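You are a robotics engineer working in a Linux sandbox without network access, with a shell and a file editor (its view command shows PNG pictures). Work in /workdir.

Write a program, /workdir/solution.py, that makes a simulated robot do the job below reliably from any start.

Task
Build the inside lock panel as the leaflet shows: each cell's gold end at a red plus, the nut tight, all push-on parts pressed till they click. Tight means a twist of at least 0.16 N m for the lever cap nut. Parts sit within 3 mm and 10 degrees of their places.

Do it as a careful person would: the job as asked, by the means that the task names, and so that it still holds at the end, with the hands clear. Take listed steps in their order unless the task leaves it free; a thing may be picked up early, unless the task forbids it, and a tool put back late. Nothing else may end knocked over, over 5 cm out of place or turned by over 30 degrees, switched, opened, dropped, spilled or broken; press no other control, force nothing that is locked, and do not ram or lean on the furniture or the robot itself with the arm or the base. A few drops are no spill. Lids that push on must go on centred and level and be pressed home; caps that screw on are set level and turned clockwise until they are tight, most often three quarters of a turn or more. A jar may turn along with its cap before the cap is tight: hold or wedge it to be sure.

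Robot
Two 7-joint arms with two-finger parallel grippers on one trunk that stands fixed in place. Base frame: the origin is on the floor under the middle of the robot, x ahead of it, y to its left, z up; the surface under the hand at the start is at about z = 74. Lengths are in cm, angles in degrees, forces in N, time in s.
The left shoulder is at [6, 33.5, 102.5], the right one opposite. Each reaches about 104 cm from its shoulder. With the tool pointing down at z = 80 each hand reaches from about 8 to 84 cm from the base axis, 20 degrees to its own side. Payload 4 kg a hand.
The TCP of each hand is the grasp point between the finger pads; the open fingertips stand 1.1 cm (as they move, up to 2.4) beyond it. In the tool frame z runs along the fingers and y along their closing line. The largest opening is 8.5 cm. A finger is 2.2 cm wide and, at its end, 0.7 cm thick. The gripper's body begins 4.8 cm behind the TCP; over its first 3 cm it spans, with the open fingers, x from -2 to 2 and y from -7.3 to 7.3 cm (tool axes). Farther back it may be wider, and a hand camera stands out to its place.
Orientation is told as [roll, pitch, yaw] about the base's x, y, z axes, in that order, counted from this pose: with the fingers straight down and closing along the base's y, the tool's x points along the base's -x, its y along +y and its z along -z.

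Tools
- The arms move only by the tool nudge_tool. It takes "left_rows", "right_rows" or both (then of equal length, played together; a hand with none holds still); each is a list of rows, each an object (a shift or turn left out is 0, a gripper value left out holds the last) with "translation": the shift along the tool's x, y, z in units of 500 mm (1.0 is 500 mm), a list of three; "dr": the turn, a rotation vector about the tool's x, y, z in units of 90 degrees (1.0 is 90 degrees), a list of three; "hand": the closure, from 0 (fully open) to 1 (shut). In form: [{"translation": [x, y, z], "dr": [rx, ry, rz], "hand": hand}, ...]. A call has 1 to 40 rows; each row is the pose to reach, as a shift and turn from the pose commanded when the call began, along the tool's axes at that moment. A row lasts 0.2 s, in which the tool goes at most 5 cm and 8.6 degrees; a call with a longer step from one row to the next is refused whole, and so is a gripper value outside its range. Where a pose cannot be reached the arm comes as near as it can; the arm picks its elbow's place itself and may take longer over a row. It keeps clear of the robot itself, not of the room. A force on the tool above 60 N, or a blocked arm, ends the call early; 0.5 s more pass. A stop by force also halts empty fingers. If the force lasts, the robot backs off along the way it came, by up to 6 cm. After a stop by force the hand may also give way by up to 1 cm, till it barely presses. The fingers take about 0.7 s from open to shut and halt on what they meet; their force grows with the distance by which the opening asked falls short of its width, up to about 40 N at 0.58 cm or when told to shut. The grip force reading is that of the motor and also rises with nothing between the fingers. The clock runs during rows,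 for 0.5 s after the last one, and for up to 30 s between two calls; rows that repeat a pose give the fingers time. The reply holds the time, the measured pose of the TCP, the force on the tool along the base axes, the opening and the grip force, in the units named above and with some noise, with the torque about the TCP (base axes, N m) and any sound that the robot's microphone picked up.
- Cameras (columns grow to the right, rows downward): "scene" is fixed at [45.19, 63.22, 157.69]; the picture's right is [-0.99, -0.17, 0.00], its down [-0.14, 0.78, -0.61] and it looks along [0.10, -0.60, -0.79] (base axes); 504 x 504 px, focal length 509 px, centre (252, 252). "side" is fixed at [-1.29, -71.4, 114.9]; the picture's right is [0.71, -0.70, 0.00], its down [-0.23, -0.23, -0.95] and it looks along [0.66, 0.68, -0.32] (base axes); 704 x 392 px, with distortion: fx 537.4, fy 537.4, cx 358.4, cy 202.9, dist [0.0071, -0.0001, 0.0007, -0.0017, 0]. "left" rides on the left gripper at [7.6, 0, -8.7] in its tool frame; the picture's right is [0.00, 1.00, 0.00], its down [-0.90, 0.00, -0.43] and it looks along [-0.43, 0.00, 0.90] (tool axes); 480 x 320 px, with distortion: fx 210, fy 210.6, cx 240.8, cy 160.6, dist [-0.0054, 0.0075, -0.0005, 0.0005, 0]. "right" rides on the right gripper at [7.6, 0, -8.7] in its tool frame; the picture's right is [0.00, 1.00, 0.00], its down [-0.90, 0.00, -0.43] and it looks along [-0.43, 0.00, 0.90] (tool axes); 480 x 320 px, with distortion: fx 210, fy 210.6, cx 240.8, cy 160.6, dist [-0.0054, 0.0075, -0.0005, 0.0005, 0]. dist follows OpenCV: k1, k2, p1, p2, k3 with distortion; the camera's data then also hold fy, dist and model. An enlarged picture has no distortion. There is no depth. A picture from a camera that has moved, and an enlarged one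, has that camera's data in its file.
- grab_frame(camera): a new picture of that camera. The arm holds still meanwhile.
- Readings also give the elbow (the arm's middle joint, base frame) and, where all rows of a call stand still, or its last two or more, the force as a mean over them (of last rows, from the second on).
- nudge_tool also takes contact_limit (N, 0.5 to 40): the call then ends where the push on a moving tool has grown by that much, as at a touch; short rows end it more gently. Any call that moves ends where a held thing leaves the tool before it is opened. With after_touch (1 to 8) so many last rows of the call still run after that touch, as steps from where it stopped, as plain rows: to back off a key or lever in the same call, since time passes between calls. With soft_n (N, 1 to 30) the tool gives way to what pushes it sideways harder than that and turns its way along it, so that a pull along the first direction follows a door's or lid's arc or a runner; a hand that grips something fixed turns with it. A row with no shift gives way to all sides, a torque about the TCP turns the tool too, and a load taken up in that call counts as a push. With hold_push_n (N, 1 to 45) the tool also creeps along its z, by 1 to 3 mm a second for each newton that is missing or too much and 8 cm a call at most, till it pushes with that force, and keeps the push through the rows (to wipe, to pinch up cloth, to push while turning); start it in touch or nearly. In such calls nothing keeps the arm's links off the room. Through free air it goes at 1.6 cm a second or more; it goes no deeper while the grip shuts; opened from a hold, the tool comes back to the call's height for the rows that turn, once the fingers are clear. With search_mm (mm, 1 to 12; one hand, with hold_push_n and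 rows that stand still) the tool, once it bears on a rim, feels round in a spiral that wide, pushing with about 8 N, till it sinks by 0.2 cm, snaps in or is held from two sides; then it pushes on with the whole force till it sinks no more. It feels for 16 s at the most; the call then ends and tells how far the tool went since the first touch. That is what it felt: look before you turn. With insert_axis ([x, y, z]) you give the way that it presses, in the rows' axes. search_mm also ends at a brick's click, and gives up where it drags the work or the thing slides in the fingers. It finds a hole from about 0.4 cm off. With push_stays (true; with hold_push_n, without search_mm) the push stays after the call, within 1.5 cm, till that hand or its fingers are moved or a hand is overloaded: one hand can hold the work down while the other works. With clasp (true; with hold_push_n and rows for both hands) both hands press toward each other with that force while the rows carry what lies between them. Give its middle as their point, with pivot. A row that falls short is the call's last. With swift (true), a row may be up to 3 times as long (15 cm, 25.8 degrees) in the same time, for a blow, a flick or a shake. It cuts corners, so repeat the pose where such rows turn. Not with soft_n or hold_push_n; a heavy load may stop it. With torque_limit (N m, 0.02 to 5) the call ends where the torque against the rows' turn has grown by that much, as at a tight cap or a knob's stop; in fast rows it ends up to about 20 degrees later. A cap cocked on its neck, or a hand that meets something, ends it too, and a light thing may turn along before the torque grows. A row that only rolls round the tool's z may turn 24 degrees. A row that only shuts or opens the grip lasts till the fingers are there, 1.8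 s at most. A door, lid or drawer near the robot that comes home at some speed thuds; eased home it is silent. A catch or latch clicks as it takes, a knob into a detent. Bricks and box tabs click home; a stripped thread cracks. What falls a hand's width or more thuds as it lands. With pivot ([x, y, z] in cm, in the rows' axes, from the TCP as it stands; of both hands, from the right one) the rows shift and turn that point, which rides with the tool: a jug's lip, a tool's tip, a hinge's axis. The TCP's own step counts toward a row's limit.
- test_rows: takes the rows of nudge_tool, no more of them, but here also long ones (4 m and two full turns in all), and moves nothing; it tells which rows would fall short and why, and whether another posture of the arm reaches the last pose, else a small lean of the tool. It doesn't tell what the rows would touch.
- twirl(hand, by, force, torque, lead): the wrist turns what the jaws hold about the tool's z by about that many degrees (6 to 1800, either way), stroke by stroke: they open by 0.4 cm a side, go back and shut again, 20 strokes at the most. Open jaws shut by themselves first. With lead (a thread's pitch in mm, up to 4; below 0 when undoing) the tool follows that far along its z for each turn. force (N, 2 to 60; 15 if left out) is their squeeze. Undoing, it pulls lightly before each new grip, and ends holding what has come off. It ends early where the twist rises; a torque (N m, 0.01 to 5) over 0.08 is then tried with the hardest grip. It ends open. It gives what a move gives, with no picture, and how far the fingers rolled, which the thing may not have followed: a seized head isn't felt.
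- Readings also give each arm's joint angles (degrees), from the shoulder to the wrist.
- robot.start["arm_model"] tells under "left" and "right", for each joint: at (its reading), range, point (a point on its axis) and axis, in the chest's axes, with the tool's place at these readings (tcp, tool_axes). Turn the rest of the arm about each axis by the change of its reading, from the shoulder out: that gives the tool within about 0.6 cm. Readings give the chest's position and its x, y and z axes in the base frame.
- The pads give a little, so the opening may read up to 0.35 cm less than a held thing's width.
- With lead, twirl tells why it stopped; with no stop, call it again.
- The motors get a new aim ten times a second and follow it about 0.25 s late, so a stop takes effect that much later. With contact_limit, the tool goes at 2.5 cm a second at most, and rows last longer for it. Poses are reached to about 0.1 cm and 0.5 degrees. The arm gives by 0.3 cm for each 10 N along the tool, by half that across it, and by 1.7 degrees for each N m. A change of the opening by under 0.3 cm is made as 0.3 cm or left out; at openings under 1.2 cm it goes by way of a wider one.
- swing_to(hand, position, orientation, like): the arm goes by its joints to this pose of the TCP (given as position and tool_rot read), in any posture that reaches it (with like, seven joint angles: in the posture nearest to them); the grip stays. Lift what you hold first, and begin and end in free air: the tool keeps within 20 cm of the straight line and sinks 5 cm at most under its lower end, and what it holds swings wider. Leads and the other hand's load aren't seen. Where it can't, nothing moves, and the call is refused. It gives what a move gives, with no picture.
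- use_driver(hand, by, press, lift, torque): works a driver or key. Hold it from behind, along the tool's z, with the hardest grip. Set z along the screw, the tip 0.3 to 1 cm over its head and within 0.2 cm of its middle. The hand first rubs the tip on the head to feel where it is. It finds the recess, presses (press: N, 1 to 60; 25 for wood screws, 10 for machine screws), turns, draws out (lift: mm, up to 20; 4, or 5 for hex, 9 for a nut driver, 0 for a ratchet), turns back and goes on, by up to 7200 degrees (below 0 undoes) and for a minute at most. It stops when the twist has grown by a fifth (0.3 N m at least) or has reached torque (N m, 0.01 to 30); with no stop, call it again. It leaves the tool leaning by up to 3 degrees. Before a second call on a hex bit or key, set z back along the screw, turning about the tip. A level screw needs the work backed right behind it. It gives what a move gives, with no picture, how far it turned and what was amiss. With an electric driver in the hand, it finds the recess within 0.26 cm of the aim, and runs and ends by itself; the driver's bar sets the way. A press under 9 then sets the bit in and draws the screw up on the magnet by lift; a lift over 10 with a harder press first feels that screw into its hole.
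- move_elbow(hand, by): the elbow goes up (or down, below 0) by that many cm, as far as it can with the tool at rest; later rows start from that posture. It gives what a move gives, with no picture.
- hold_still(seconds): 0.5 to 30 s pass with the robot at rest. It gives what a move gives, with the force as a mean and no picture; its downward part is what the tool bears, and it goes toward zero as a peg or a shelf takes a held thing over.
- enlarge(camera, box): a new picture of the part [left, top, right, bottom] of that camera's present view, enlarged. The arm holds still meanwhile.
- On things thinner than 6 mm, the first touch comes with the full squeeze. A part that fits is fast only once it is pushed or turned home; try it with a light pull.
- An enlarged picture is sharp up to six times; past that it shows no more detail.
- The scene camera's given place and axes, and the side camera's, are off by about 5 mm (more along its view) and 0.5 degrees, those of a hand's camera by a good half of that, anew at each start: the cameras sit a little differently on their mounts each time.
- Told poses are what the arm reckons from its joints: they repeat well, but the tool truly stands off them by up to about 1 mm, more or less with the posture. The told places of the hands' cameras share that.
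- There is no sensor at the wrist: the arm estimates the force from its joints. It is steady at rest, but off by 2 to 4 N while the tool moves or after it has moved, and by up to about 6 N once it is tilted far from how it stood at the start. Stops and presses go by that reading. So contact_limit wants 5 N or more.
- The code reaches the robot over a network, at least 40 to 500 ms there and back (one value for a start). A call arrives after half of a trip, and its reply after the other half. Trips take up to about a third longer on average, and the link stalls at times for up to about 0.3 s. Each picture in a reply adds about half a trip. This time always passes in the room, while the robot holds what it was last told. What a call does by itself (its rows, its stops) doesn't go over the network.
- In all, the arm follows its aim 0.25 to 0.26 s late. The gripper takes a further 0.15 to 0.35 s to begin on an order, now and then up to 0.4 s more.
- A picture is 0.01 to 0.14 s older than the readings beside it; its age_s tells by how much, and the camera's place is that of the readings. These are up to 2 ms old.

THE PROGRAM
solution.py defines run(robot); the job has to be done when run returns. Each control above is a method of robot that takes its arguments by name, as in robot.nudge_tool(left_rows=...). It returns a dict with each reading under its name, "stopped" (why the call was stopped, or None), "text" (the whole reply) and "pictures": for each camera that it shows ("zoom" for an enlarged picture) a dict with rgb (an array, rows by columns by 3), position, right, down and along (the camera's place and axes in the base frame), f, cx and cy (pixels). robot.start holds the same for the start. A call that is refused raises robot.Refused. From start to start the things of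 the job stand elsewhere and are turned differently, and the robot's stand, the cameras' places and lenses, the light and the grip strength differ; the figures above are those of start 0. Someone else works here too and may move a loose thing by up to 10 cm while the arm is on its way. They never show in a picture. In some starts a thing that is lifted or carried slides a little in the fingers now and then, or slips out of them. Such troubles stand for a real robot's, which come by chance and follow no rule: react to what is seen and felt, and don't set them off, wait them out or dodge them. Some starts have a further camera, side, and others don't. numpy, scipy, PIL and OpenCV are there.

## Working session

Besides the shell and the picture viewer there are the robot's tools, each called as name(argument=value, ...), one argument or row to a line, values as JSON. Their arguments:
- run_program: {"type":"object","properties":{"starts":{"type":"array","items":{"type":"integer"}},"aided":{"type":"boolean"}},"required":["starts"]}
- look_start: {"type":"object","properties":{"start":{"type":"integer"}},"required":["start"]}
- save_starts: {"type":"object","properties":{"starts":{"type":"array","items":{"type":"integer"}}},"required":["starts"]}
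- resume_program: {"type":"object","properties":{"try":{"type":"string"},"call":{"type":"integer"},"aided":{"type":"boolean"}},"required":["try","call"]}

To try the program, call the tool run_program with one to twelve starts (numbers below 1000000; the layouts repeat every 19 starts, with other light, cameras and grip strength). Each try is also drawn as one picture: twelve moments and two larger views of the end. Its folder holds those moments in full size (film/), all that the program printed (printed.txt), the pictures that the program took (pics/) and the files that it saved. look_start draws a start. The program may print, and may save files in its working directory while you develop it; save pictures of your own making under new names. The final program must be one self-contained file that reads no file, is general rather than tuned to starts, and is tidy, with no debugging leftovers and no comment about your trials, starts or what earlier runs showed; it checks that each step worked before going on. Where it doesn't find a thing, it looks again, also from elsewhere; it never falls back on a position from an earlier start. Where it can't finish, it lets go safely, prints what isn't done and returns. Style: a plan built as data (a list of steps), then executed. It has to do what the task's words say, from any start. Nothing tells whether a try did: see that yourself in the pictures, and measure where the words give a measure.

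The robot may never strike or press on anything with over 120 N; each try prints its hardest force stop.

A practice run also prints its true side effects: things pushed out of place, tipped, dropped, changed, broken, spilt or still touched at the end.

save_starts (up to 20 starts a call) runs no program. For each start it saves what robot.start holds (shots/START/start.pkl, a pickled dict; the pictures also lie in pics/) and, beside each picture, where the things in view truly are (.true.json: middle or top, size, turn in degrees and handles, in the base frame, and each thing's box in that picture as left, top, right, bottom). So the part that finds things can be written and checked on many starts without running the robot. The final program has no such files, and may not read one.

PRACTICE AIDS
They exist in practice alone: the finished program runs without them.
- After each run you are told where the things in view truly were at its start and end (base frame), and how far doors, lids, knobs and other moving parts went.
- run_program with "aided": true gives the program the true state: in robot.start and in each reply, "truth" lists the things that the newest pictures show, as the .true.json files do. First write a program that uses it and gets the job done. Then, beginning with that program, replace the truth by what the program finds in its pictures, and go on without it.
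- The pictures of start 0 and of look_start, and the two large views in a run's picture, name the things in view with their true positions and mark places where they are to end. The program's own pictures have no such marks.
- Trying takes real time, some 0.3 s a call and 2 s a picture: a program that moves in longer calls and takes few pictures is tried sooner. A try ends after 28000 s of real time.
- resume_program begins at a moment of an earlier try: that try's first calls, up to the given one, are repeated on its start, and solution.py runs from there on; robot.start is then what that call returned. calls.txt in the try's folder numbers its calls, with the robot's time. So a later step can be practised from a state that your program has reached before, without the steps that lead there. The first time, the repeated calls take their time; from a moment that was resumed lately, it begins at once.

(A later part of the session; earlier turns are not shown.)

run_program(
  starts=[124,125,126,127,128,129,130,131,132,133],
)

```text
start 124: the program ran to its end; ended at 1479 s after 746 calls; force stops 0; side effects: none; picture: runs/042_start124/film.png
truly, at the start (base frame, cm): large trim ring middle [41.3, -9.8, 74.4], turned 19.0 degrees; medium trim ring middle [48.9, 15.5, 74.4], turned 78.0 degrees; small trim ring middle [46.6, 29.8, 74.4], turned 151.0 degrees; paddle lever middle [60.4, 16.4, 75.2], turned 4.0 degrees; battery cell middle [40.9, -27.6, 74.7], turned -83.0 degrees; battery cell middle [34.7, -36.9, 74.7], turned 136.0 degrees; battery cell middle [42.9, -41.7, 75.3], turned 169.0 degrees; battery cell middle [48.7, -36.2, 74.7], turned 80.0 degrees; lever cap nut middle [63.7, -6.9, 74.7], turned 150.0 degrees; turn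 piece middle [65.2, 26.4, 75.0], turned 7.0 degrees; privacy button middle [40.6, 22.9, 74.8], turned -95.0 degrees; lamp lens middle [43.9, -0.4, 74.6], turned -99.0 degrees; radio module middle [37.8, -22.1, 74.5], turned 88.0 degrees; cell bay cover middle [60.4, -40.5, 74.6], turned -32.0 degrees; cell rest middle [42.5, -42.0, 74.5], turned -90.0 degrees; inside panel shell middle [54.0, -10.0, 78.1], turned -90.0 degrees
truly, at the end (base frame, cm): large trim ring middle [54.0, -8.7, 77.9], turned -61.0 degrees; medium trim ring middle [54.1, -3.1, 77.9], turned 117.0 degrees; small trim ring middle [54.1, 1.6, 77.9], turned 71.0 degrees; paddle lever middle [49.7, -8.7, 79.5], turned -91.0 degrees; battery cell middle [54.1, -21.0, 76.6], turned 90.0 degrees; battery cell middle [54.1, -19.1, 76.6], turned -90.0 degrees; battery cell middle [54.0, -24.5, 76.6], turned 90.0 degrees; battery cell middle [54.0, -22.7, 76.6], turned -90.0 degrees; lever cap nut middle [54.0, -8.7, 81.4], turned 154.0 degrees; turn piece middle [54.1, -3.1, 79.4], turned 90.0 degrees; privacy button middle [54.1, 1.7, 79.1], turned -55.0 degrees; lamp lens middle [54.1, 5.2, 78.2], turned -60.0 degrees; radio module middle [54.0, -15.7, 76.7], turned -89.0 degrees; cell bay cover middle [54.0, -19.5, 77.9], turned 90.0 degrees; cell rest middle [42.5, -42.0, 74.5], turned -90.0 degrees

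start 125: the program ran to its end; ended at 1578 s after 759 calls; force stops 0; side effects: none; picture: runs/042_start125/film.png
truly, at the start (base frame, cm): large trim ring middle [51.1, 38.4, 74.4], turned 72.0 degrees; medium trim ring middle [42.4, 27.8, 74.4], turned 16.0 degrees; small trim ring middle [52.6, 14.3, 74.4], turned -45.0 degrees; paddle lever middle [68.0, 20.3, 75.2], turned 18.0 degrees; battery cell middle [44.8, -27.7, 74.7], turned -172.0 degrees; battery cell middle [40.3, -35.9, 74.7], turned 71.0 degrees; battery cell middle [40.1, -45.2, 74.7], turned -63.0 degrees; battery cell middle [46.5, -56.5, 74.7], turned -90.0 degrees; lever cap nut middle [70.4, 11.0, 74.7], turned -1.0 degrees; turn piece middle [48.8, -14.1, 75.0], turned -128.0 degrees; privacy button middle [44.6, 18.1, 74.8], turned 90.0 degrees; lamp lens middle [42.3, -15.5, 74.6], turned -11.0 degrees; radio module middle [47.2, -21.2, 74.5], turned -133.0 degrees; cell bay cover middle [69.7, -27.0, 74.6], turned -97.0 degrees; cell rest middle [47.5, -42.0, 74.5], turned -90.0 degrees; inside panel shell middle [59.0, -10.0, 78.1], turned -90.0 degrees
truly, at the end (base frame, cm): large trim ring middle [59.0, -8.9, 77.9], turned -28.0 degrees; medium trim ring middle [59.1, -3.3, 77.9], turned -83.0 degrees; small trim ring middle [59.1, 1.6, 77.9], turned -105.0 degrees; paddle lever middle [54.7, -8.7, 79.5], turned -91.0 degrees; battery cell middle [59.1, -19.2, 76.6], turned -90.0 degrees; battery cell middle [59.1, -21.0, 76.6], turned 90.0 degrees; battery cell middle [59.0, -22.8, 76.6], turned -90.0 degrees; battery cell middle [59.0, -24.7, 76.6], turned 90.0 degrees; lever cap nut middle [59.0, -8.8, 81.4], turned -128.0 degrees; turn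 piece middle [59.1, -3.2, 79.4], turned -90.0 degrees; privacy button middle [59.1, 1.6, 79.1], turned 130.0 degrees; lamp lens middle [59.1, 5.1, 78.2], turned -52.0 degrees; radio module middle [59.0, -15.8, 76.7], turned -89.0 degrees; cell bay cover middle [59.0, -19.6, 77.9], turned -90.0 degrees; cell rest middle [47.5, -42.0, 74.5], turned -90.0 degrees
Trouble: the medium trim ring is not where it was seen.

start 126: the program ran to its end; ended at 1756 s after 852 calls; force stops 0; side effects: none; picture: runs/042_start126/film.png
truly, at the start (base frame, cm): large trim ring middle [43.9, 32.6, 74.4], turned -78.0 degrees; medium trim ring middle [42.7, 39.8, 74.4], turned 114.0 degrees; small trim ring middle [42.2, 21.4, 74.4], turned -121.0 degrees; paddle lever middle [72.0, 28.0, 75.2], turned 165.0 degrees; battery cell middle [46.8, -19.6, 74.7], turned 43.0 degrees; battery cell middle [55.9, -24.9, 74.7], turned 85.0 degrees; battery cell middle [51.4, -39.5, 75.3], turned -99.0 degrees; battery cell middle [42.6, -36.9, 74.7], turned -153.0 degrees; lever cap nut middle [53.2, 31.4, 74.7], turned 121.0 degrees; turn piece middle [70.8, 3.9, 75.0], turned 164.0 degrees; privacy button middle [67.5, -2.5, 74.8], turned -105.0 degrees; lamp lens middle [38.5, 3.7, 74.6], turned 164.0 degrees; radio module middle [71.7, -12.6, 74.5], turned 109.0 degrees; cell bay cover middle [71.0, -28.4, 74.6], turned -61.0 degrees; cell rest middle [51.8, -37.2, 74.5], turned -99.0 degrees; inside panel shell middle [59.0, -5.0, 78.1], turned -90.0 degrees
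truly, at the end (base frame, cm): large trim ring middle [59.0, -3.8, 77.9], turned -145.0 degrees; medium trim ring middle [59.1, 1.8, 77.9], turned 54.0 degrees; small trim ring middle [59.1, 6.6, 77.9], turned 159.0 degrees; paddle lever middle [54.7, -3.7, 79.5], turned -91.0 degrees; battery cell middle [59.0, -14.1, 76.6], turned -90.0 degrees; battery cell middle [59.0, -19.5, 76.6], turned 90.0 degrees; battery cell middle [59.0, -17.8, 76.6], turned -90.0 degrees; battery cell middle [59.0, -15.9, 76.6], turned 89.0 degrees; lever cap nut middle [59.0, -3.8, 81.4], turned 26.0 degrees; turn piece middle [59.1, 1.8, 79.4], turned 89.0 degrees; privacy button middle [59.1, 6.6, 79.1], turned -5.0 degrees; lamp lens middle [59.1, 10.1, 78.2], turned 123.0 degrees; radio module middle [59.0, -10.8, 76.7], turned -89.0 degrees; cell bay cover middle [58.9, -14.6, 77.9], turned -90.0 degrees; cell rest middle [51.8, -37.2, 74.5], turned -99.0 degrees
Trouble: the right hand was stopped on its way: stopped (right hand): the held thing left the tool; the commanded pose is now the measured one.

start 127: the program ran to its end; ended at 1690 s after 917 calls; force stops 0; side effects: none; picture: runs/042_start127/film.png
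truly, at the start (base frame, cm): large trim ring middle [75.6, 12.1, 74.4], turned 29.0 degrees; medium trim ring middle [49.4, 18.3, 74.4], turned -116.0 degrees; small trim ring middle [47.3, 27.9, 74.4], turned -57.0 degrees; paddle lever middle [58.9, 22.8, 75.2], turned 146.0 degrees; battery cell middle [59.9, -28.5, 74.7], turned 31.0 degrees; battery cell middle [52.5, -34.7, 75.3], turned -90.0 degrees; battery cell middle [63.4, -37.9, 74.7], turned -107.0 degrees; battery cell middle [57.7, -56.3, 74.7], turned -41.0 degrees; lever cap nut middle [77.6, 3.6, 74.7], turned 66.0 degrees; turn piece middle [76.1, -10.9, 75.0], turned -149.0 degrees; privacy button middle [52.4, -1.4, 74.8], turned -163.0 degrees; lamp lens middle [45.7, -36.8, 74.6], turned -152.0 degrees; radio module middle [44.4, -44.6, 74.5], turned -49.0 degrees; cell bay cover middle [76.7, -37.5, 74.6], turned -37.0 degrees; cell rest middle [52.5, -37.0, 74.5], turned -90.0 degrees; inside panel shell middle [64.0, -5.0, 78.1], turned -90.0 degrees
truly, at the end (base frame, cm): large trim ring middle [64.0, -3.8, 77.9], turned -43.0 degrees; medium trim ring middle [64.1, 1.8, 77.9], turned -169.0 degrees; small trim ring middle [64.2, 6.6, 77.9], turned -165.0 degrees; paddle lever middle [59.7, -3.7, 79.5], turned -92.0 degrees; battery cell middle [64.0, -14.1, 76.6], turned 90.0 degrees; battery cell middle [64.0, -19.6, 76.6], turned 90.0 degrees; battery cell middle [64.0, -15.9, 76.6], turned 90.0 degrees; battery cell middle [64.0, -17.8, 76.6], turned -90.0 degrees; lever cap nut middle [64.0, -3.8, 81.4], turned 91.0 degrees; turn piece middle [64.1, 1.8, 79.4], turned -90.0 degrees; privacy button middle [64.1, 6.6, 79.1], turned -164.0 degrees; lamp lens middle [64.1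, 10.1, 78.2], turned -154.0 degrees; radio module middle [64.0, -10.8, 76.7], turned -89.0 degrees; cell bay cover middle [63.9, -14.6, 77.9], turned 90.0 degrees; cell rest middle [52.5, -37.0, 74.5], turned -90.0 degrees
Trouble: the large trim ring has shifted in the fingers.
Trouble: the small trim ring has slipped from the fingers.
Trouble: the left hand was stopped on its way: stopped in row 4 (left hand): the held thing left the tool; the commanded pose is now the measured one.

start 128: the program ran to its end; ended at 1399 s after 712 calls; force stops 0; side effects: none; picture: runs/042_start128/film.png
truly, at the start (base frame, cm): large trim ring middle [41.1, -6.3, 74.4], turned 119.0 degrees; medium trim ring middle [47.5, 31.5, 74.4], turned -116.0 degrees; small trim ring middle [54.1, 15.3, 74.4], turned 75.0 degrees; paddle lever middle [63.2, 9.2, 75.2], turned -166.0 degrees; battery cell middle [41.5, -19.6, 74.7], turned 30.0 degrees; battery cell middle [37.7, -32.9, 75.3], turned -81.0 degrees; battery cell middle [39.9, -42.1, 75.3], turned -90.0 degrees; battery cell middle [50.9, -55.1, 74.7], turned -129.0 degrees; lever cap nut middle [53.7, 21.2, 74.7], turned 81.0 degrees; turn piece middle [41.1, 6.2, 75.0], turned -112.0 degrees; privacy button middle [66.8, -12.8, 74.8], turned -97.0 degrees; lamp lens middle [64.4, -4.8, 74.6], turned 86.0 degrees; radio module middle [66.5, -21.1, 74.5], turned 78.0 degrees; cell bay cover middle [52.4, -43.5, 74.6], turned 167.0 degrees; cell rest middle [39.9, -39.8, 74.5], turned -90.0 degrees; inside panel shell middle [54.0, -10.0, 78.1], turned -90.0 degrees
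truly, at the end (base frame, cm): large trim ring middle [54.0, -8.9, 77.9], turned 99.0 degrees; medium trim ring middle [54.0, -3.3, 77.9], turned -177.0 degrees; small trim ring middle [54.1, 1.5, 77.9], turned 14.0 degrees; paddle lever middle [49.7, -8.8, 79.5], turned -91.0 degrees; battery cell middle [54.0, -21.1, 76.6], turned 90.0 degrees; battery cell middle [54.0, -19.3, 76.6], turned -90.0 degrees; battery cell middle [54.0, -24.6, 76.6], turned 90.0 degrees; battery cell middle [54.0, -22.9, 76.6], turned -90.0 degrees; lever cap nut middle [54.0, -8.9, 81.4], turned 56.0 degrees; turn piece middle [54.1, -3.3, 79.4], turned -89.0 degrees; privacy button middle [54.1, 1.5, 79.1], turned 63.0 degrees; lamp lens middle [54.1, 5.0, 78.2], turned 145.0 degrees; radio module middle [54.0, -15.9, 76.7], turned -89.0 degrees; cell bay cover middle [53.9, -19.7, 77.9], turned -90.0 degrees; cell rest middle [39.9, -39.8, 74.5], turned -90.0 degrees

start 129: the program ran to its end; ended at 1279 s after 689 calls; force stops 0; side effects: none; picture: runs/042_start129/film.png
truly, at the start (base frame, cm): large trim ring middle [37.3, 3.5, 74.4], turned -137.0 degrees; medium trim ring middle [42.1, 27.2, 74.4], turned -147.0 degrees; small trim ring middle [57.9, 19.7, 74.4], turned -9.0 degrees; paddle lever middle [49.3, 38.9, 75.2], turned 145.0 degrees; battery cell middle [44.3, -24.2, 74.7], turned 72.0 degrees; battery cell middle [37.2, -29.2, 74.7], turned -178.0 degrees; battery cell middle [50.5, -43.7, 75.1], turned -83.0 degrees; battery cell middle [50.8, -51.9, 74.7], turned 95.0 degrees; lever cap nut middle [43.9, 13.4, 74.7], turned 159.0 degrees; turn piece middle [66.1, 33.0, 75.0], turned -134.0 degrees; privacy button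 middle [48.7, 21.8, 74.8], turned -91.0 degrees; lamp lens middle [43.8, -4.0, 74.6], turned -115.0 degrees; radio module middle [66.3, -8.8, 74.5], turned -99.0 degrees; cell bay cover middle [62.4, -31.8, 74.6], turned 103.0 degrees; inside panel shell middle [54.0, -5.0, 78.1], turned -90.0 degrees
truly, at the end (base frame, cm): large trim ring middle [54.0, -3.9, 77.9], turned 163.0 degrees; medium trim ring middle [54.1, 1.7, 77.9], turned 132.0 degrees; small trim ring middle [54.1, 6.6, 77.9], turned -87.0 degrees; paddle lever middle [49.7, -3.7, 79.5], turned -92.0 degrees; battery cell middle [54.0, -16.1, 76.6], turned 89.0 degrees; battery cell middle [54.0, -19.6, 76.6], turned 89.0 degrees; battery cell middle [54.0, -14.2, 76.6], turned -91.0 degrees; battery cell middle [54.0, -17.9, 76.6], turned -91.0 degrees; lever cap nut middle [54.0, -3.8, 81.4], turned 92.0 degrees; turn piece middle [54.1, 1.8, 79.4], turned -91.0 degrees; privacy button middle [54.1, 6.6, 79.1], turned -91.0 degrees; lamp lens middle [54.1, 10.1, 78.2], turned -55.0 degrees; radio module middle [54.0, -10.8, 76.7], turned -89.0 degrees; cell bay cover middle [53.9, -14.6, 77.9], turned -91.0 degrees; cell rest middle [45.0, -41.1, 74.5], turned -79.0 degrees

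start 130: the program ran to its end; ended at 1447 s after 747 calls; force stops 0; side effects: none; picture: runs/042_start130/film.png
truly, at the start (base frame, cm): large trim ring middle [51.2, 24.6, 74.4], turned -141.0 degrees; medium trim ring middle [45.6, 41.2, 74.4], turned 62.0 degrees; small trim ring middle [39.3, 2.0, 74.4], turned -17.0 degrees; paddle lever middle [61.2, 33.3, 75.2], turned 146.0 degrees; battery cell middle [38.0, -20.1, 74.7], turned 150.0 degrees; battery cell middle [53.9, -35.9, 74.7], turned 23.0 degrees; battery cell middle [36.9, -40.6, 74.7], turned -153.0 degrees; battery cell middle [49.1, -48.4, 75.0], turned -102.0 degrees; lever cap nut middle [64.1, -10.5, 74.7], turned -7.0 degrees; turn piece middle [44.7, 28.7, 75.0], turned 177.0 degrees; privacy button middle [65.7, -18.3, 74.8], turned 30.0 degrees; lamp lens middle [67.6, 11.4, 74.6], turned 44.0 degrees; radio module middle [42.8, 21.3, 74.5], turned 13.0 degrees; cell bay cover middle [64.7, -34.2, 74.6], turned 76.0 degrees; inside panel shell middle [54.0, -5.0, 78.1], turned -90.0 degrees; cell rest middle [44.8, -38.5, 74.5], turned -97.0 degrees
truly, at the end (base frame, cm): large trim ring middle [54.0, -3.8, 77.9], turned 56.0 degrees; medium trim ring middle [54.0, 1.8, 77.9], turned -23.0 degrees; small trim ring middle [54.1, 6.6, 77.9], turned 45.0 degrees; paddle lever middle [49.7, -3.7, 79.5], turned -91.0 degrees; battery cell middle [54.0, -14.3, 76.6], turned -90.0 degrees; battery cell middle [54.0, -17.8, 76.6], turned -90.0 degrees; battery cell middle [54.0, -19.6, 76.6], turned 90.0 degrees; battery cell middle [54.0, -16.0, 76.6], turned 90.0 degrees; lever cap nut middle [54.0, -3.8, 81.4], turned 118.0 degrees; turn piece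 middle [54.1, 1.8, 79.4], turned -90.0 degrees; privacy button middle [54.1, 6.6, 79.1], turned 154.0 degrees; lamp lens middle [54.1, 10.1, 78.2], turned -36.0 degrees; radio module middle [54.0, -10.8, 76.7], turned -91.0 degrees; cell bay cover middle [53.9, -14.6, 77.9], turned 89.0 degrees; cell rest middle [44.8, -38.5, 74.5], turned -97.0 degrees
Trouble: the cell has slipped from the fingers.

start 131: the program ran to its end; ended at 1758 s after 774 calls; force stops 0; side effects: none; picture: runs/042_start131/film.png
truly, at the start (base frame, cm): large trim ring middle [44.5, 24.9, 74.4], turned -76.0 degrees; medium trim ring middle [37.5, 30.9, 74.4], turned -154.0 degrees; small trim ring middle [39.0, 37.5, 74.4], turned -177.0 degrees; paddle lever middle [58.7, 37.5, 75.2], turned -113.0 degrees; battery cell middle [38.9, -1.7, 74.7], turned 70.0 degrees; battery cell middle [35.9, -20.5, 74.7], turned 15.0 degrees; battery cell middle [49.3, -23.6, 75.1], turned -128.0 degrees; battery cell middle [34.2, -33.2, 74.7], turned 30.0 degrees; lever cap nut middle [64.7, 26.5, 74.7], turned 100.0 degrees; turn piece middle [35.9, 14.4, 75.0], turned -123.0 degrees; privacy button middle [46.4, 10.1, 74.8], turned 8.0 degrees; lamp lens middle [67.4, -8.0, 74.6], turned -177.0 degrees; radio module middle [66.7, 16.9, 74.5], turned -98.0 degrees; cell bay cover middle [58.6, -28.8, 74.6], turned -112.0 degrees; cell rest middle [44.3, -24.4, 74.5], turned -99.0 degrees; inside panel shell middle [54.0, 10.0, 78.1], turned -90.0 degrees
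truly, at the end (base frame, cm): large trim ring middle [54.1, 11.1, 77.9], turned -137.0 degrees; medium trim ring middle [54.1, 16.7, 77.9], turned 106.0 degrees; small trim ring middle [54.1, 21.5, 77.9], turned 161.0 degrees; paddle lever middle [49.7, 11.2, 79.5], turned -91.0 degrees; battery cell middle [54.0, -1.1, 76.6], turned 90.0 degrees; battery cell middle [54.0, -4.8, 76.6], turned 90.0 degrees; battery cell middle [54.0, 0.8, 76.6], turned -90.0 degrees; battery cell middle [54.0, -3.0, 76.6], turned -90.0 degrees; lever cap nut middle [54.0, 11.1, 81.4], turned 35.0 degrees; turn piece middle [54.1, 16.7, 79.4], turned -91.0 degrees; privacy button middle [54.1, 21.5, 79.1], turned -73.0 degrees; lamp lens middle [54.1, 25.0, 78.2], turned 18.0 degrees; radio module middle [54.0, 4.1, 76.7], turned -91.0 degrees; cell bay cover middle [53.9, 0.3, 77.9], turned -90.0 degrees; cell rest middle [44.3, -24.4, 74.5], turned -99.0 degrees
Trouble: the right hand was stopped on its way: stopped in row 3 (right hand): the held thing left the tool; the commanded pose is now the measured one.

start 132: the program ran to its end; ended at 1846 s after 858 calls; force stops 0; side effects: none; picture: runs/042_start132/film.png
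truly, at the start (base frame, cm): large trim ring middle [41.1, 32.0, 74.4], turned -65.0 degrees; medium trim ring middle [29.6, 38.3, 74.4], turned -155.0 degrees; small trim ring middle [46.1, 38.6, 74.4], turned -82.0 degrees; paddle lever middle [56.4, 8.8, 75.2], turned 142.0 degrees; battery cell middle [35.0, -22.1, 74.7], turned 128.0 degrees; battery cell middle [37.1, -33.8, 75.3], turned -85.0 degrees; battery cell middle [27.6, -32.0, 74.7], turned -2.0 degrees; battery cell middle [27.1, -40.1, 74.7], turned 51.0 degrees; lever cap nut middle [33.6, 23.0, 74.7], turned -115.0 degrees; turn piece middle [32.3, 3.7, 75.0], turned 168.0 degrees; privacy button middle [61.8, 18.7, 74.8], turned 151.0 degrees; lamp lens middle [27.6, -7.3, 74.6], turned -27.0 degrees; radio module middle [28.6, -20.3, 74.5], turned 149.0 degrees; cell bay cover middle [53.6, -39.4, 74.6], turned 45.0 degrees; cell rest middle [37.4, -36.1, 74.5], turned -85.0 degrees; inside panel shell middle [44.0, 0.0, 78.1], turned -90.0 degrees
truly, at the end (base frame, cm): large trim ring middle [44.1, 1.3, 77.9], turned -166.0 degrees; medium trim ring middle [44.1, 6.9, 77.9], turned -174.0 degrees; small trim ring middle [44.2, 11.7, 77.9], turned -5.0 degrees; paddle lever middle [39.7, 1.3, 79.5], turned -91.0 degrees; battery cell middle [44.0, -11.0, 76.6], turned 90.0 degrees; battery cell middle [44.0, -14.5, 76.6], turned 89.0 degrees; battery cell middle [44.0, -12.7, 76.6], turned -90.0 degrees; battery cell middle [44.0, -9.1, 76.6], turned -90.0 degrees; lever cap nut middle [44.0, 1.3, 81.4], turned -117.0 degrees; turn piece middle [44.1, 6.9, 79.4], turned 90.0 degrees; privacy button middle [44.1, 11.7, 79.1], turned -70.0 degrees; lamp lens middle [44.1, 15.2,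 78.2], turned -108.0 degrees; radio module middle [44.0, -5.7, 76.7], turned -90.0 degrees; cell bay cover middle [43.9, -9.5, 77.9], turned 90.0 degrees; cell rest middle [37.4, -36.1, 74.5], turned -85.0 degrees
Trouble: the radio module is not where it was seen.
Trouble: the left hand was stopped on its way: stopped (left hand): the held thing left the tool; the commanded pose is now the measured one.
Trouble: the left hand was stopped on its way: stopped (left hand): the held thing left the tool; the commanded pose is now the measured one.

start 133: the program ran to its end; ended at 1364 s after 757 calls; force stops 0; side effects: none; picture: runs/042_start133/film.png
truly, at the start (base frame, cm): large trim ring middle [56.0, -0.9, 74.4], turned 81.0 degrees; medium trim ring middle [49.5, 19.0, 74.4], turned 29.0 degrees; small trim ring middle [74.5, 3.7, 74.4], turned -90.0 degrees; paddle lever middle [72.3, 30.4, 75.2], turned 141.0 degrees; battery cell middle [53.7, -15.4, 74.7], turned -114.0 degrees; battery cell middle [45.1, -24.7, 74.7], turned 12.0 degrees; battery cell middle [45.8, -33.1, 74.7], turned -165.0 degrees; battery cell middle [61.5, -31.8, 74.7], turned 9.0 degrees; lever cap nut middle [52.3, 11.9, 74.7], turned 144.0 degrees; turn piece middle [58.3, 24.3, 75.0], turned -163.0 degrees; privacy button middle [61.1, 37.2, 74.8], turned 13.0 degrees; lamp lens middle [60.5, -23.4, 74.6], turned 117.0 degrees; radio module middle [77.2, -15.4, 74.5], turned 127.0 degrees; cell bay cover middle [68.0, -33.7, 74.6], turned 93.0 degrees; cell rest middle [52.5, -32.0, 74.5], turned -90.0 degrees; inside panel shell middle [64.0, 0.0, 78.1], turned -90.0 degrees
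truly, at the end (base frame, cm): large trim ring middle [64.0, 1.1, 77.9], turned 1.0 degrees; medium trim ring middle [64.0, 6.7, 77.9], turned -52.0 degrees; small trim ring middle [64.1, 11.5, 77.9], turned -171.0 degrees; paddle lever middle [59.7, 1.3, 79.5], turned -91.0 degrees; battery cell middle [64.0, -9.2, 76.6], turned -90.0 degrees; battery cell middle [64.0, -11.1, 76.6], turned 90.0 degrees; battery cell middle [64.0, -12.9, 76.6], turned -90.0 degrees; battery cell middle [64.0, -14.6, 76.6], turned 90.0 degrees; lever cap nut middle [64.0, 1.2, 81.4], turned 68.0 degrees; turn piece middle [64.0, 6.8, 79.4], turned -91.0 degrees; privacy button middle [64.1, 11.6, 79.1], turned -88.0 degrees; lamp lens middle [64.1, 15.1, 78.2], turned 96.0 degrees; radio module middle [64.0, -5.8, 76.7], turned -91.0 degrees; cell bay cover middle [63.9, -9.6, 77.9], turned -90.0 degrees; cell rest middle [52.5, -32.0, 74.5], turned -90.0 degrees
```

```bash
cd /workdir && cp solution.py /tmp/sol_042.py && rm -rf src_bak_042 && cp -r src src_bak_042 && ls runs/042_start127 && ls runs/042_start127/pics | wc -l && cat rp.py && cat src/h_plan.py
```

```text
calls.txt
film
film.png
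pics
printed.txt
solution.py
386
# rp.py run a b [scale] : montage of a try's own pictures between two calls
from dev import *
run,a,b=sys.argv[1],int(sys.argv[2]),int(sys.argv[3]); sc=float(sys.argv[4]) if len(sys.argv)>4 else 0.6
ims=[]
for f in sorted(glob.glob(f'runs/{run}/pics/*_zoom.png'),key=lambda f:int(os.path.basename(f).split('_')[0])):
    n=int(os.path.basename(f).split('_')[0])
    if a<=n<=b: ims.append(label(cv2.imread(f),n))
grid(ims,4 if sc>0.5 else 6,sc=sc)


# ---------------------------------------------------------------- the plan

@dataclass(eq=False)
class Step:
    """Fitting one part.

    seat: where it ends, in the panel's frame.
    clear: the height over the seat down to which it touches nothing.
    rides: the height over the seat at which it first comes to rest.
    finish: "lay" it on, "push" it home, press it till it gives a "click", or "screw" it tight.
    room: by how much the fingers may open there.
    """
    kind: Kind
    seat: np.ndarray
    clear: float
    rides: float
    finish: str
    room: float = 1.0


def make_plan(polarity):
    """The leaflet's steps in their order."""
    cells = [Step(CELL, shift(0, y, 2.58) @ turn(Z, 90 - 90 * side), 1.7, 0.95, "push", 0.4)
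             for y, side in zip(SLOTS, polarity)]
    return [
        Step(MODULE, shift(0, SOCKET, 1.33), 1.5, 0.5, "click", 0.6),
        *cells,
        Step(COVER, shift(0, BAY, 3.2), 1.3, 0.15, "click"),
        Step(LARGE_RING, shift(0, SPINDLE, 3.5), 1.6, 0.0, "lay"),
        Step(MEDIUM_RING, shift(0, BLADE, 3.5), 1.8, 0.0, "lay"),
        Step(SMALL_RING, shift(0, PIN, 3.5), 1.8, 0.0, "lay"),
        Step(LENS, shift(0, LAMP, 3.5), 1.1, 0.1, "click"),
        Step(BUTTON, shift(0, PIN, 4.3), 1.2, 0.1, "click"),
        Step(TURN_PIECE, shift(0, BLADE, 4.3), 1.2, 0.15, "click"),
        Step(LEVER, shift(0, SPINDLE, 4.3), 4.2, 0.05, "lay"),
        Step(NUT, shift(0, SPINDLE, 6.7), 1.9, 0.62, "screw"),
    ]


def run(robot):
    builder = Builder(robot)
    try:
        builder.prepare()
        for step in make_plan(builder.polarity):
            builder.fit(step)
    except Trouble as trouble:
        left = make_plan(builder.polarity or [1] * len(SLOTS))[len(builder.fitted):]
        print(f"Stopped, as {trouble}. Not fitted: {', '.join(step.kind.name for step in left)}.")
    builder.withdraw()
```

```bash
cd /workdir && cat src/g_work.py
```

```text
# ---------------------------------------------------------------- moving about and finding things

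def yaws_from(first):
    return sorted(range(0, 360, 30), key=lambda yaw: abs(wrap(yaw - first)))


class Bench:
    """The arms, and what they have seen of the table."""

    def __init__(self, robot):
        self.link = Link(robot)
        self.arms = [Arm(self.link, "right"), Arm(self.link, "left")]
        self.panel = self.shell = shift(54, 0, TABLE_HEIGHT)
        self.table = Table(self.panel)
        self.polarity, self.aim, self.noted = [], None, None

    def travel(self, arm, goal):
        """Go to the goal by the lowest way that clears everything, with the other arm out of the way."""
        self.aim = arm, goal
        for other in self.arms:
            if other is not arm and distance(other.pose, other.rest) > 2:
                self.cross(other, other.rest)
        self.cross(arm, goal)

    def cross(self, arm, goal):
        points = hand_points(arm.opening)
        if arm.load:
            points = np.vstack([points, apply(arm.load.pose, lattice(*arm.load.kind.shape.box, 2))])
        for height in self.table.level + np.arange(6, 40, 2):
            start, end = arm.raised(arm.pose, height), arm.raised(goal, height)
            if self.table.clears(points, arm.arc(start, end)):
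                break
        stopped = distance(arm.pose, start) > 0.1 and arm.move(start, 2.5)
        stopped = stopped or arm.swing(end)
        stopped = stopped or distance(end, goal) > 0.1 and arm.move(goal, 2.0, contact_limit=12)
        if stopped:
            raise Trouble(f"the {arm.name} hand was stopped on its way: {stopped}")

    def nearer_arm(self, point):
        return self.arms[bool(point[1] > self.panel[1, 3])]

    def hover(self, arm, target, span, yaws=None, lean=(0.0, 0.0, 0.0)):
        """Bring the arm's camera `span` from the target; False if no pose for that is free and within reach."""
        for T in arm.viewpoints(target, span, yaws or yaws_from(arm.yaw), lean):
            if self.table.clears(hand_points(arm.opening), [T]):
                self.travel(arm, T)
                return True
        return False

    def read_polarity(self, panel, view):
        """On which side of each slot its red plus is."""
        chart = Chart(panel @ shift(y=np.mean(SLOTS), z=SIGN_Z - CHART_HEIGHT), (3, 5), 12)
        chart.add(view)
        _, _, sizes, middles = cv2.connectedComponentsWithStats((likeness("red", chart.colour) > 0.5).astype(np.uint8))
        signs = [(row, col) for (col, row), size in zip(middles[1:], sizes[1:, 4]) if size > 0.2 * chart.scale ** 2]
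        return [1 if col > chart.half[0] else -1 for _, col in sorted(signs, reverse=True)]

    def find_panel(self):
        """Find the board, and by the plus signs which end has the cell bay."""
        chart = Chart(self.panel, (32, 40), 4)
        for arm in self.arms:
            for y in (-18, 2):
                if self.hover(arm, apply(self.panel, (0, arm.side * y, 0)), 44, [arm.side * 90]):
                    chart.add(arm.picture([30, 0, 450, 280]))
            _, board = chart.best_match(BOARD, chart.slant < np.inf)
            for panel in sorted(BOARD.twins(board), key=lambda T: -T[1, 1]):
                self.table = Table(panel)
                bay = apply(panel, (0, BAY, 3))
                if self.hover(arm, bay, 24, [arm.side * yaw for yaw in (90, 75, 105)]):
                    self.polarity = self.read_polarity(panel, arm.look(bay, 7))
                    if len(self.polarity) == len(SLOTS):
                        self.panel = panel
                        return
        raise Trouble("the panel was not found")

    def calibrate(self, arm):
        """Look at the panel from several sides; gives its pose as this arm has it, and sets the camera's mount."""
        for y in (9, 7.5, 10.5):
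            views = []
            for end, yaw, lean in ((-1, 90, 0), (1, 90, 22), (1, 180, 0), (-1, 180, -22), (-1, 270, 0), (1, 270, 22)):
                target = apply(self.panel, (0, end * y, 3))
                yaws = [arm.side * (yaw + k) for k in (0, -15, 15)]
                if self.hover(arm, target, 24, yaws, np.cross(Z, arm.outward(target)) * lean * arm.side):
                    views.append(arm.look(apply(self.panel, rectangle(4, 7, 3, y=end * y)), 0.2))
            if len(views) >= 4:
                panel, mount, shares = calibrate(panel_shape(self.polarity), self.panel, views)
                if sorted(shares)[1] > 0.55:
                    arm.mount = mount
                    return panel
        raise Trouble(f"the {arm.name} camera did not see the panel well enough")

    def draw_in(self, view):
        view.blockers += self.table.blockers
        self.table.add(view, fresh=True)

    def survey(self, arm):
        """Chart this arm's half of the table."""
        for x, y in ((-11, 50), (-11, 30), (-11, 10), (11, 10), (11, 30), (11, 50)):
            if self.hover(arm, apply(self.table.frame, (x, arm.side * y, 0)), 38, [arm.side * 90]):
                self.draw_in(arm.picture([100, 0, 380, 187]))

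    def prepare(self):
        right, left = self.arms
        for arm in self.arms:
            arm.move(arm.raised(arm.pose, TABLE_HEIGHT + 30))
        self.find_panel()
        self.panel = self.shell = self.calibrate(right)
        self.table = Table(self.panel)
        self.survey(right)
        left.offset = (self.panel - self.calibrate(left))[:3, 3]
        self.survey(left)
        self.table.find_borders()

    def look_round(self, point):
        """Chart anew what lies round this point."""
        spot = np.array([point[0], point[1], self.table.level])
        for arm in sorted(self.arms, key=lambda arm: arm is not self.nearer_arm(spot)):
            if self.hover(arm, spot, 34):
                self.draw_in(arm.look(spot, 16))
                return

    def close_look(self, arm, spot, part):
        view = arm.look(spot, part.shape.size / 2 + 3.5)
        view.blockers += self.table.blockers
        return view

    def step_aside(self, arm, spot, way):
        """Move the hand for a second view of the spot, along this way if that does; tells whether it has."""
        asides = [shift(*step) @ arm.pose for step in (9 * way, -9 * way, 8 * X, -8 * X, 8 * Y, -8 * Y)]
        asides = [P for P in asides if arm.ease(P) > 0 and self.table.clears(hand_points(arm.opening), [P])]
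        asides.sort(key=lambda P: hidden(spot + circle(1.0, 0.0), apply(P, EYE), self.table.blockers).sum())
        return bool(asides) and not arm.move(asides[0])

    def examine(self, kinds, spot):
        """Which of these kinds lies at the spot and in what pose, from two close views; None if none does."""
        arm = self.nearer_arm(spot)
        looked_before = self.table.at(self.table.hope, spot) < 1
        if not self.hover(arm, spot, 24, yaws_from(arm.yaw + 100 * looked_before)):
            return None
        views = [self.close_look(arm, spot, kinds[0])]
        self.table.add(views[0], fresh=True)
        found = [(kind, T) for kind in kinds for T, share in [recognise(kind, views[0], spot)]
                 if share >= kind.sure and self.table.bears(kind.shape, T)]
        if not found:
            return None
        kind, T = found[0]
        middle = apply(T, kind.shape.middle)
        if self.step_aside(arm, middle, turn(Z, heading(T[:3, 0]) + 90)[:3, 0]):
            views.append(self.close_look(arm, middle, kinds[0]))
            found = [(kind, P) for kind, T in found
                     for P, share in [triangulate(kind, T, views)] if share > 0.8 * kind.sure]
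        return likeliest(found, views, kinds[0])

    def overview(self, arm):
        """A chart of the top of the panel, which this arm always takes from the same place."""
        chart = Overview(self.panel)
        if self.hover(arm, apply(self.panel, 3.5 * Z), 30, (180, 165, 195, 0)):
            chart.add(arm.look(apply(self.panel, rectangle(6, 19, 3.5))))
        return chart

    def note_panel(self, arm):
        self.noted = arm, self.overview(arm)

    def study(self, part, arm, spot, eye, yaws=None):
        """How and where a part lies that may lean on something and was seen at a spot from an eye; else None."""
        if not self.hover(arm, spot, 22, yaws):
            return None
        views = [self.close_look(arm, spot, part)]
        if not self.step_aside(arm, spot, turn(Z, 45)[:3, 0]):
            return None
        views.append(self.close_look(arm, spot, part))
        found = [(kind, *locate(kind, spot, eye, views, self.table)) for kind in [part] + part.fallen]
        return likeliest([(kind, T) for kind, T, share in found if share > 0.4], views, part)

    def find_on_panel(self, part):
        """Look for the part at the place where the panel has changed since it was last noted."""
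        arm, earlier = self.noted
        spot = self.overview(arm).newcomer(earlier, part.shape.size)
        return None if spot is None else self.study(part, arm, spot, apply(arm.pose, EYE), (180, 165, 195, 0))

    def find_askew(self, part):
        """Look for the part at the place where something has newly turned up on the table."""
        spot = self.table.largest_patch(self.table.new_things(), part.shape.size)
        return None if spot is None else self.study(part, self.nearer_arm(spot), spot + 1.3 * Z, spot + 30 * Z)

    def scan(self, part):
        """How and where a part lies, by close looks at the likeliest few places of the table; None if at none of them.

        Where a thing has newly turned up, it may have fallen over.
        """
        table = self.table
        for _ in range(4):
            news = table.news()
            matches = [(*table.best_match(part, table.hope * (0.6 + news)), part)]
            if news.max() > 0.5:
                matches += [(*table.best_match(kind, table.hope * 1.6 * news), kind) for kind in part.fallen]
            _, T, kind = max(matches, key=lambda match: match[0])
            spot = np.array([*apply(T, kind.shape.middle)[:2], table.level])
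            found = self.examine([part] + part.fallen if table.at(news, spot) > 0.5 else [part], spot)
            table.hope[table.near(spot, 1.8)] *= 0.5 if found else 0.2
            if found:
                table.others &= ~table.footprint(found[0].shape, found[1], 1.0)
                return found
            self.look_round(spot)
        return None

    def find_on_table(self, part):
        found = self.scan(part)
        if not found:
            for arm in self.arms:
                self.survey(arm)
        return found or self.scan(part)


# ---------------------------------------------------------------- handling parts

NUT_TORQUE = 0.3


class Builder(Bench):
    def __init__(self, robot):
        super().__init__(robot)
        self.fitted, self.busy, self.off_table, self.misses = [], None, False, 0

    def confirm(self, arm, kind, T):
        """The pose of the part under the hand, which must still be there."""
        T, share = measure(kind, T, arm.look(apply(T, kind.shape.corners), 1.2))
        if share < (0.55 if self.table.on_panel(kind, T) else 0.75) * kind.sure:
            raise Trouble(f"the {kind.name} is not where it was seen")
        return T

    def grasp(self, arm, hold, kind, T):
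        arm.grip(hold.opening)
        self.travel(arm, shift(z=7) @ T @ hold.tool)
        T = self.confirm(arm, kind, T)
        arm.settle(shift(z=LOOSE_HEIGHT) @ T @ hold.tool)
        arm.move(T @ hold.tool, 0.4, contact_limit=7)
        T = self.confirm(arm, kind, T)
        if distance(arm.pose, T @ hold.tool) > (0.35 if hold.fits else 0.6):
            raise Trouble(f"the fingers did not get round the {kind.name}")
        arm.grip(0)
        if arm.opening < 0.3 or abs(arm.opening - hold.width) > (hold.width if hold.rough else 0.25):
            raise Trouble(f"the fingers did not close on the {kind.name}")
        seen, meant = inverse(arm.pose) @ T, inverse(hold.tool)
        x, _, z = apply(seen, kind.shape.middle) - apply(meant, kind.shape.middle)
        arm.load = Load(kind, hold, shift(x, 0, z) @ meant)
        self.off_table, self.misses = True, 0
        self.table.erase(kind, T)

    def feel_load(self, arm):
        if abs(arm.opening - arm.load.hold.width) > 0.3:
            raise Trouble(f"the {arm.load.kind.name} has slipped from the fingers")

    def inspect(self, arm):
        """Measure how the part sits in the fingers."""
        self.feel_load(arm)
        load = arm.load
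        kind, T = load.kind, arm.pose @ load.pose
        view = arm.look(apply(T, kind.shape.corners), 0.8)
        pads = arm.pose @ shift(z=tip_length(arm.opening) - 0.4)
        seeds = search(kind.shape, [T], view, 0.5, pads[:3, :2].T)
        T = refine(kind.shape, T, [view], (0.3, 0.3, 0.05, 0.5, 2, 3 if kind.period else 0), pads, seeds)
        if agreement(kind.shape, T, [view]) < 0.7 * kind.sure:
            raise Trouble(f"the {kind.name} has shifted in the fingers")
        load.pose = inverse(arm.pose) @ T

    def release(self, arm, room):
        arm.grip(arm.load.hold.width + room)
        arm.load = None

    def set_down(self, arm, T):
        """Leave the part in this pose on the table."""
        self.travel(arm, shift(z=3) @ T @ inverse(arm.load.pose))
        self.inspect(arm)
        goal = T @ inverse(arm.load.pose)
        arm.settle(shift(z=0.8) @ goal)
        arm.move(shift(z=-0.05) @ goal, 0.12, contact_limit=6)
        self.release(arm, 1.1)
        self.off_table = False
        arm.move(shift(z=5) @ arm.pose, 1.0)

    def align(self, arm, step):
        """Measure the shell by the marks round a seat, as it has some play on its board."""
        marks = panel_shape(self.polarity).marks + [BAY_LEDGE]
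        marks += [apply(done.seat, mark) for done in self.fitted for mark in done.kind.shape.marks]
        x, y, _ = step.seat[:3, 3]
        view = arm.look(apply(self.shell, rectangle(3, 9.5, 3.5, x, y)), 0.3)
        view.blockers += [(self.shell @ done.seat, *np.subtract(done.kind.shape.box, 0.05 * Z)) for done in self.fitted]
        view.blockers.append((arm.pose @ arm.load.pose, *np.add(step.kind.shape.box, [[-0.1], [0.1]])))
        self.shell = refine(Shape(marks=marks), self.shell, [view], (0.1, 0.1, 0, 0, 0, 0.15), self.shell @ shift(x, y))

    def insert(self, arm, step):
        """Lower the part onto its seat."""
        self.travel(arm, shift(z=step.clear + 2.5) @ self.panel @ step.seat @ inverse(arm.load.pose))
        for attempt in range(3):
            self.inspect(arm)
            self.align(arm, step)
            goal = self.shell @ step.seat @ inverse(arm.load.pose)
            arm.move(shift(z=step.clear) @ goal, 0.8, contact_limit=8)
            if arm.pose[2, 3] - goal[2, 3] < step.clear + 0.3:
                arm.settle(shift(z=step.clear) @ goal)
                arm.move(shift(z=step.rides - 0.1) @ goal, 0.15, contact_limit=6)
            if arm.pose[2, 3] - goal[2, 3] > step.rides + 0.25 or (step.finish == "screw" and attempt):
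                arm.push(10, search_mm=3)
            self.feel_load(arm)
            on = arm.pose[2, 3] - goal[2, 3] < step.rides + 0.25 or self.link.clicked
            if on and step.finish != "screw":
                return
            if on:
                arm.push(5)
                arm.move(about((arm.pose @ arm.load.pose)[:3, 3], turn(Z, -50)) @ arm.pose)
            if self.holds_fast(arm):
                return
            arm.move(shift(z=goal[2, 3] + step.clear + 2.5 - arm.pose[2, 3]) @ arm.pose, 0.8)
        raise Trouble(f"the {step.kind.name} does not go onto its seat")

    def holds_fast(self, arm):
        """Whether the held part stays on its seat against a light pull. If not, it is left just off the seat."""
        low = arm.pose[2, 3]
        for _ in range(14):
            arm.move(shift(z=0.15) @ arm.pose)
            if arm.reading("force")[2] < -5:
                arm.push(3)
                return True
            if arm.pose[2, 3] - low > 0.6:
                break
        return False

    def touch(self, arm, step):
        """Set the shut fingertips on the part; gives the pose that they have when it is home."""
        top = apply(self.shell @ step.seat, (0, 0, step.kind.shape.box[1][2]))
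        home = tool_pose(top + tip_length(0) * Z, arm.yaw)
        arm.move(shift(z=step.rides + 1.2) @ home, 0.8)
        arm.grip(0)
        arm.settle(shift(z=step.rides + 0.8) @ home)
        arm.move(shift(z=-0.4) @ home, 0.15, contact_limit=6)
        return home

    def press(self, arm, step):
        """Press the part home with the fingertips, harder step by step."""
        home = self.touch(arm, step)
        for _ in range(20):
            arm.move(shift(z=-0.17) @ arm.pose, 0.1)
            force, height = arm.reading("force")[2], arm.pose[2, 3] - home[2, 3]
            if force > (18 if self.link.clicked else 28 if step.finish == "push" and height < 0.1 else 49):
                break
        arm.move(shift(z=5) @ arm.pose, 1.0)
        if abs(height) > 0.25 or (step.finish == "click" and not self.link.clicked):
            raise Trouble(f"the {step.kind.name} did not go home")

    def screw(self, arm, step):
        """Turn the nut on till a second try at the full twist hardly moves it, and feel that it is down."""
        self.release(arm, step.room)
        middle = apply(self.shell @ step.seat, (0, 0, 0.55 + tip_length(NUT.grip[0])))
        for _ in range(7):
            arm.move(tool_pose(middle, arm.yaw), 0.2, contact_limit=8)
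            reply = self.link.call("twirl", hand=arm.name, by=900, force=20, lead=1.0, torque=NUT_TORQUE)
            tight = "torque asked" in (reply["stopped"] or "") and abs(reply["fingers rolled"]) < 25
            if tight or arm.opening < NUT.grip[0] - 0.5:
                break
        home = self.touch(arm, step)
        height = arm.pose[2, 3] - home[2, 3]
        arm.move(shift(z=4) @ arm.pose, 1.0)
        if not tight or abs(height) > 0.3:
            raise Trouble("the nut did not come tight")

    def on_seat(self, step, kind, T):
        """Whether a thing is this step's part, lying the right way round on its seat."""
        seat = self.shell @ step.seat
        x, y, z = (T - seat)[:3, 3]
        lined_up = any(angle(P[:3, 0], seat[:3, 0]) < 25 for P in kind.twins(T))
        return kind is step.kind and lined_up and np.hypot(x, y) < 0.7 and abs(z) < 1.5

    def fetch(self, step, kind, T, failed):
        """Get the part into a hand that can fit it, standing it up first if it has fallen over; gives that arm."""
        for _ in range(10):
            arm, hold, T, goal, last = Route(self.table, self.arms, kind, T, failed).first_leg(self.panel @ step.seat)
            self.busy = arm
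            self.grasp(arm, hold, kind, T)
            if self.on_seat(step, kind, T) and self.holds_fast(arm):
                arm.load.fast = True
                return arm
            arm.move(shift(z=3) @ arm.pose, 1.0)
            if hold.rough:
                raise Trouble(f"the {kind.name} lay awkwardly, and is put down elsewhere")
            self.inspect(arm)
            if last and kind is step.kind:
                return arm
            self.set_down(arm, goal)
            T = goal
            if last:
                self.recover(failed)
                self.table.hope[self.table.near(goal[:3, 3], 0.6 * kind.shape.size + 1)] = 3
                kind, T = self.find(step.kind)
                if kind is not step.kind and T[:2, 2] @ goal[:2, 2] < -0.5:  # Its two ends look much alike.
                    T = about(apply(T, kind.shape.middle), turn(Z, 180)) @ T
        raise Trouble(f"no way was found to take the {step.kind.name} to its seat")

    def finish(self, arm, step):
        if step.finish == "screw":
            return self.screw(arm, step)
        if step.finish != "push":
            arm.push(12 if step.finish == "click" else 8)
        self.release(arm, step.room)
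        if step.finish == "lay":
            arm.move(shift(z=5) @ arm.pose, 1.0)
        else:
            self.press(arm, step)

    def let_go(self, arm, failed):
        """Put down what the hand still holds, and lift it clear; gives the place that it was at."""
        if arm.load:
            arm.grip(0)
        if arm.load and arm.opening > 0.3 and not arm.load.fast:
            kind, hold = arm.load.kind, arm.load.hold
            goal = Route(self.table, [arm], kind, arm.pose @ arm.load.pose, failed).way_down(arm, hold) @ hold.tool
            self.travel(arm, shift(z=4) @ goal)
            arm.move(shift(z=-0.1) @ goal, 0.2, contact_limit=6)
            self.off_table = False
        arm.load = None
        arm.grip(min(arm.opening + 1.0, FULL_OPENING))
        place = arm.pose[:3, 3]
        arm.move(arm.raised(arm.pose, place[2] + 5), 1.0)
        return place

    def recover(self, failed):
        """Free the hand that was at work, and look at the place where it left the part."""
        if self.busy:
            place = self.let_go(self.busy, failed)
            self.busy = None
            self.look_round(place)

    def attempt(self, step, kind, T, failed):
        """Fit the part from where it lies. A cell that has fallen into its slot is too low to grip, and is pressed."""
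        if kind is CELL and self.on_seat(step, kind, T):
            poses = [(arm, self.shell @ step.seat @ hold.tool)
                     for arm in self.arms for hold in holds_of(kind) if hold.fits]
            arm, pose = max(poses, key=lambda option: option[0].ease(option[1]))
            self.travel(arm, shift(z=5) @ pose)
            return self.press(arm, step)
        arm = self.fetch(step, kind, T, failed)
        if not arm.load.fast:
            self.link.clicked = False
            self.insert(arm, step)
        self.finish(arm, step)

    def find(self, part):
        """How and where a part lies. One that has left the hand unseen may be on the panel.

        The table comes first, so that the work is left alone where possible, though one cell there could pass for
        another. While the part keeps eluding the fingers, the ways of looking take turns at being first.
        """
        ways = [self.find_on_table] + [self.find_on_panel] * self.off_table + [self.find_askew]
        first = max(self.misses - 1, 0) // 2 % len(ways)
        for way in [self.find_on_panel] * (self.off_table and part is CELL) + ways[first:] + ways[:first]:
            found = way(part)
            if found:
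                return found
        raise Trouble(f"the {part.name} was not found")

    def fit(self, step):
        """Carry out one step of the plan, and after a mishap look for the part and try again."""
        failed, self.off_table, self.misses = [], False, 0
        self.table.take_stock()
        self.note_panel(self.aim[0])
        for _ in range(12):
            try:
                self.recover(failed)
                self.attempt(step, *self.find(step.kind), failed)
                self.fitted.append(step)
                self.table.enter(step.kind.shape, self.shell @ step.seat)
                self.busy = None
                return
            except Trouble as trouble:
                print(f"Trouble: {trouble}.")
                failed.append(self.aim)
                self.misses += 1
        raise Trouble(f"the {step.kind.name} could not be fitted")

    def withdraw(self):
        """Put down whatever is still held, and take both hands away."""
        for arm in sorted(self.arms, key=lambda arm: arm is not self.busy):
            try:
                if arm is self.busy:
                    self.let_go(arm, [self.aim])
                self.cross(arm, arm.rest)
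            except Trouble as trouble:
                print(f"The {arm.name} hand stays where it is, as {trouble}.")
```

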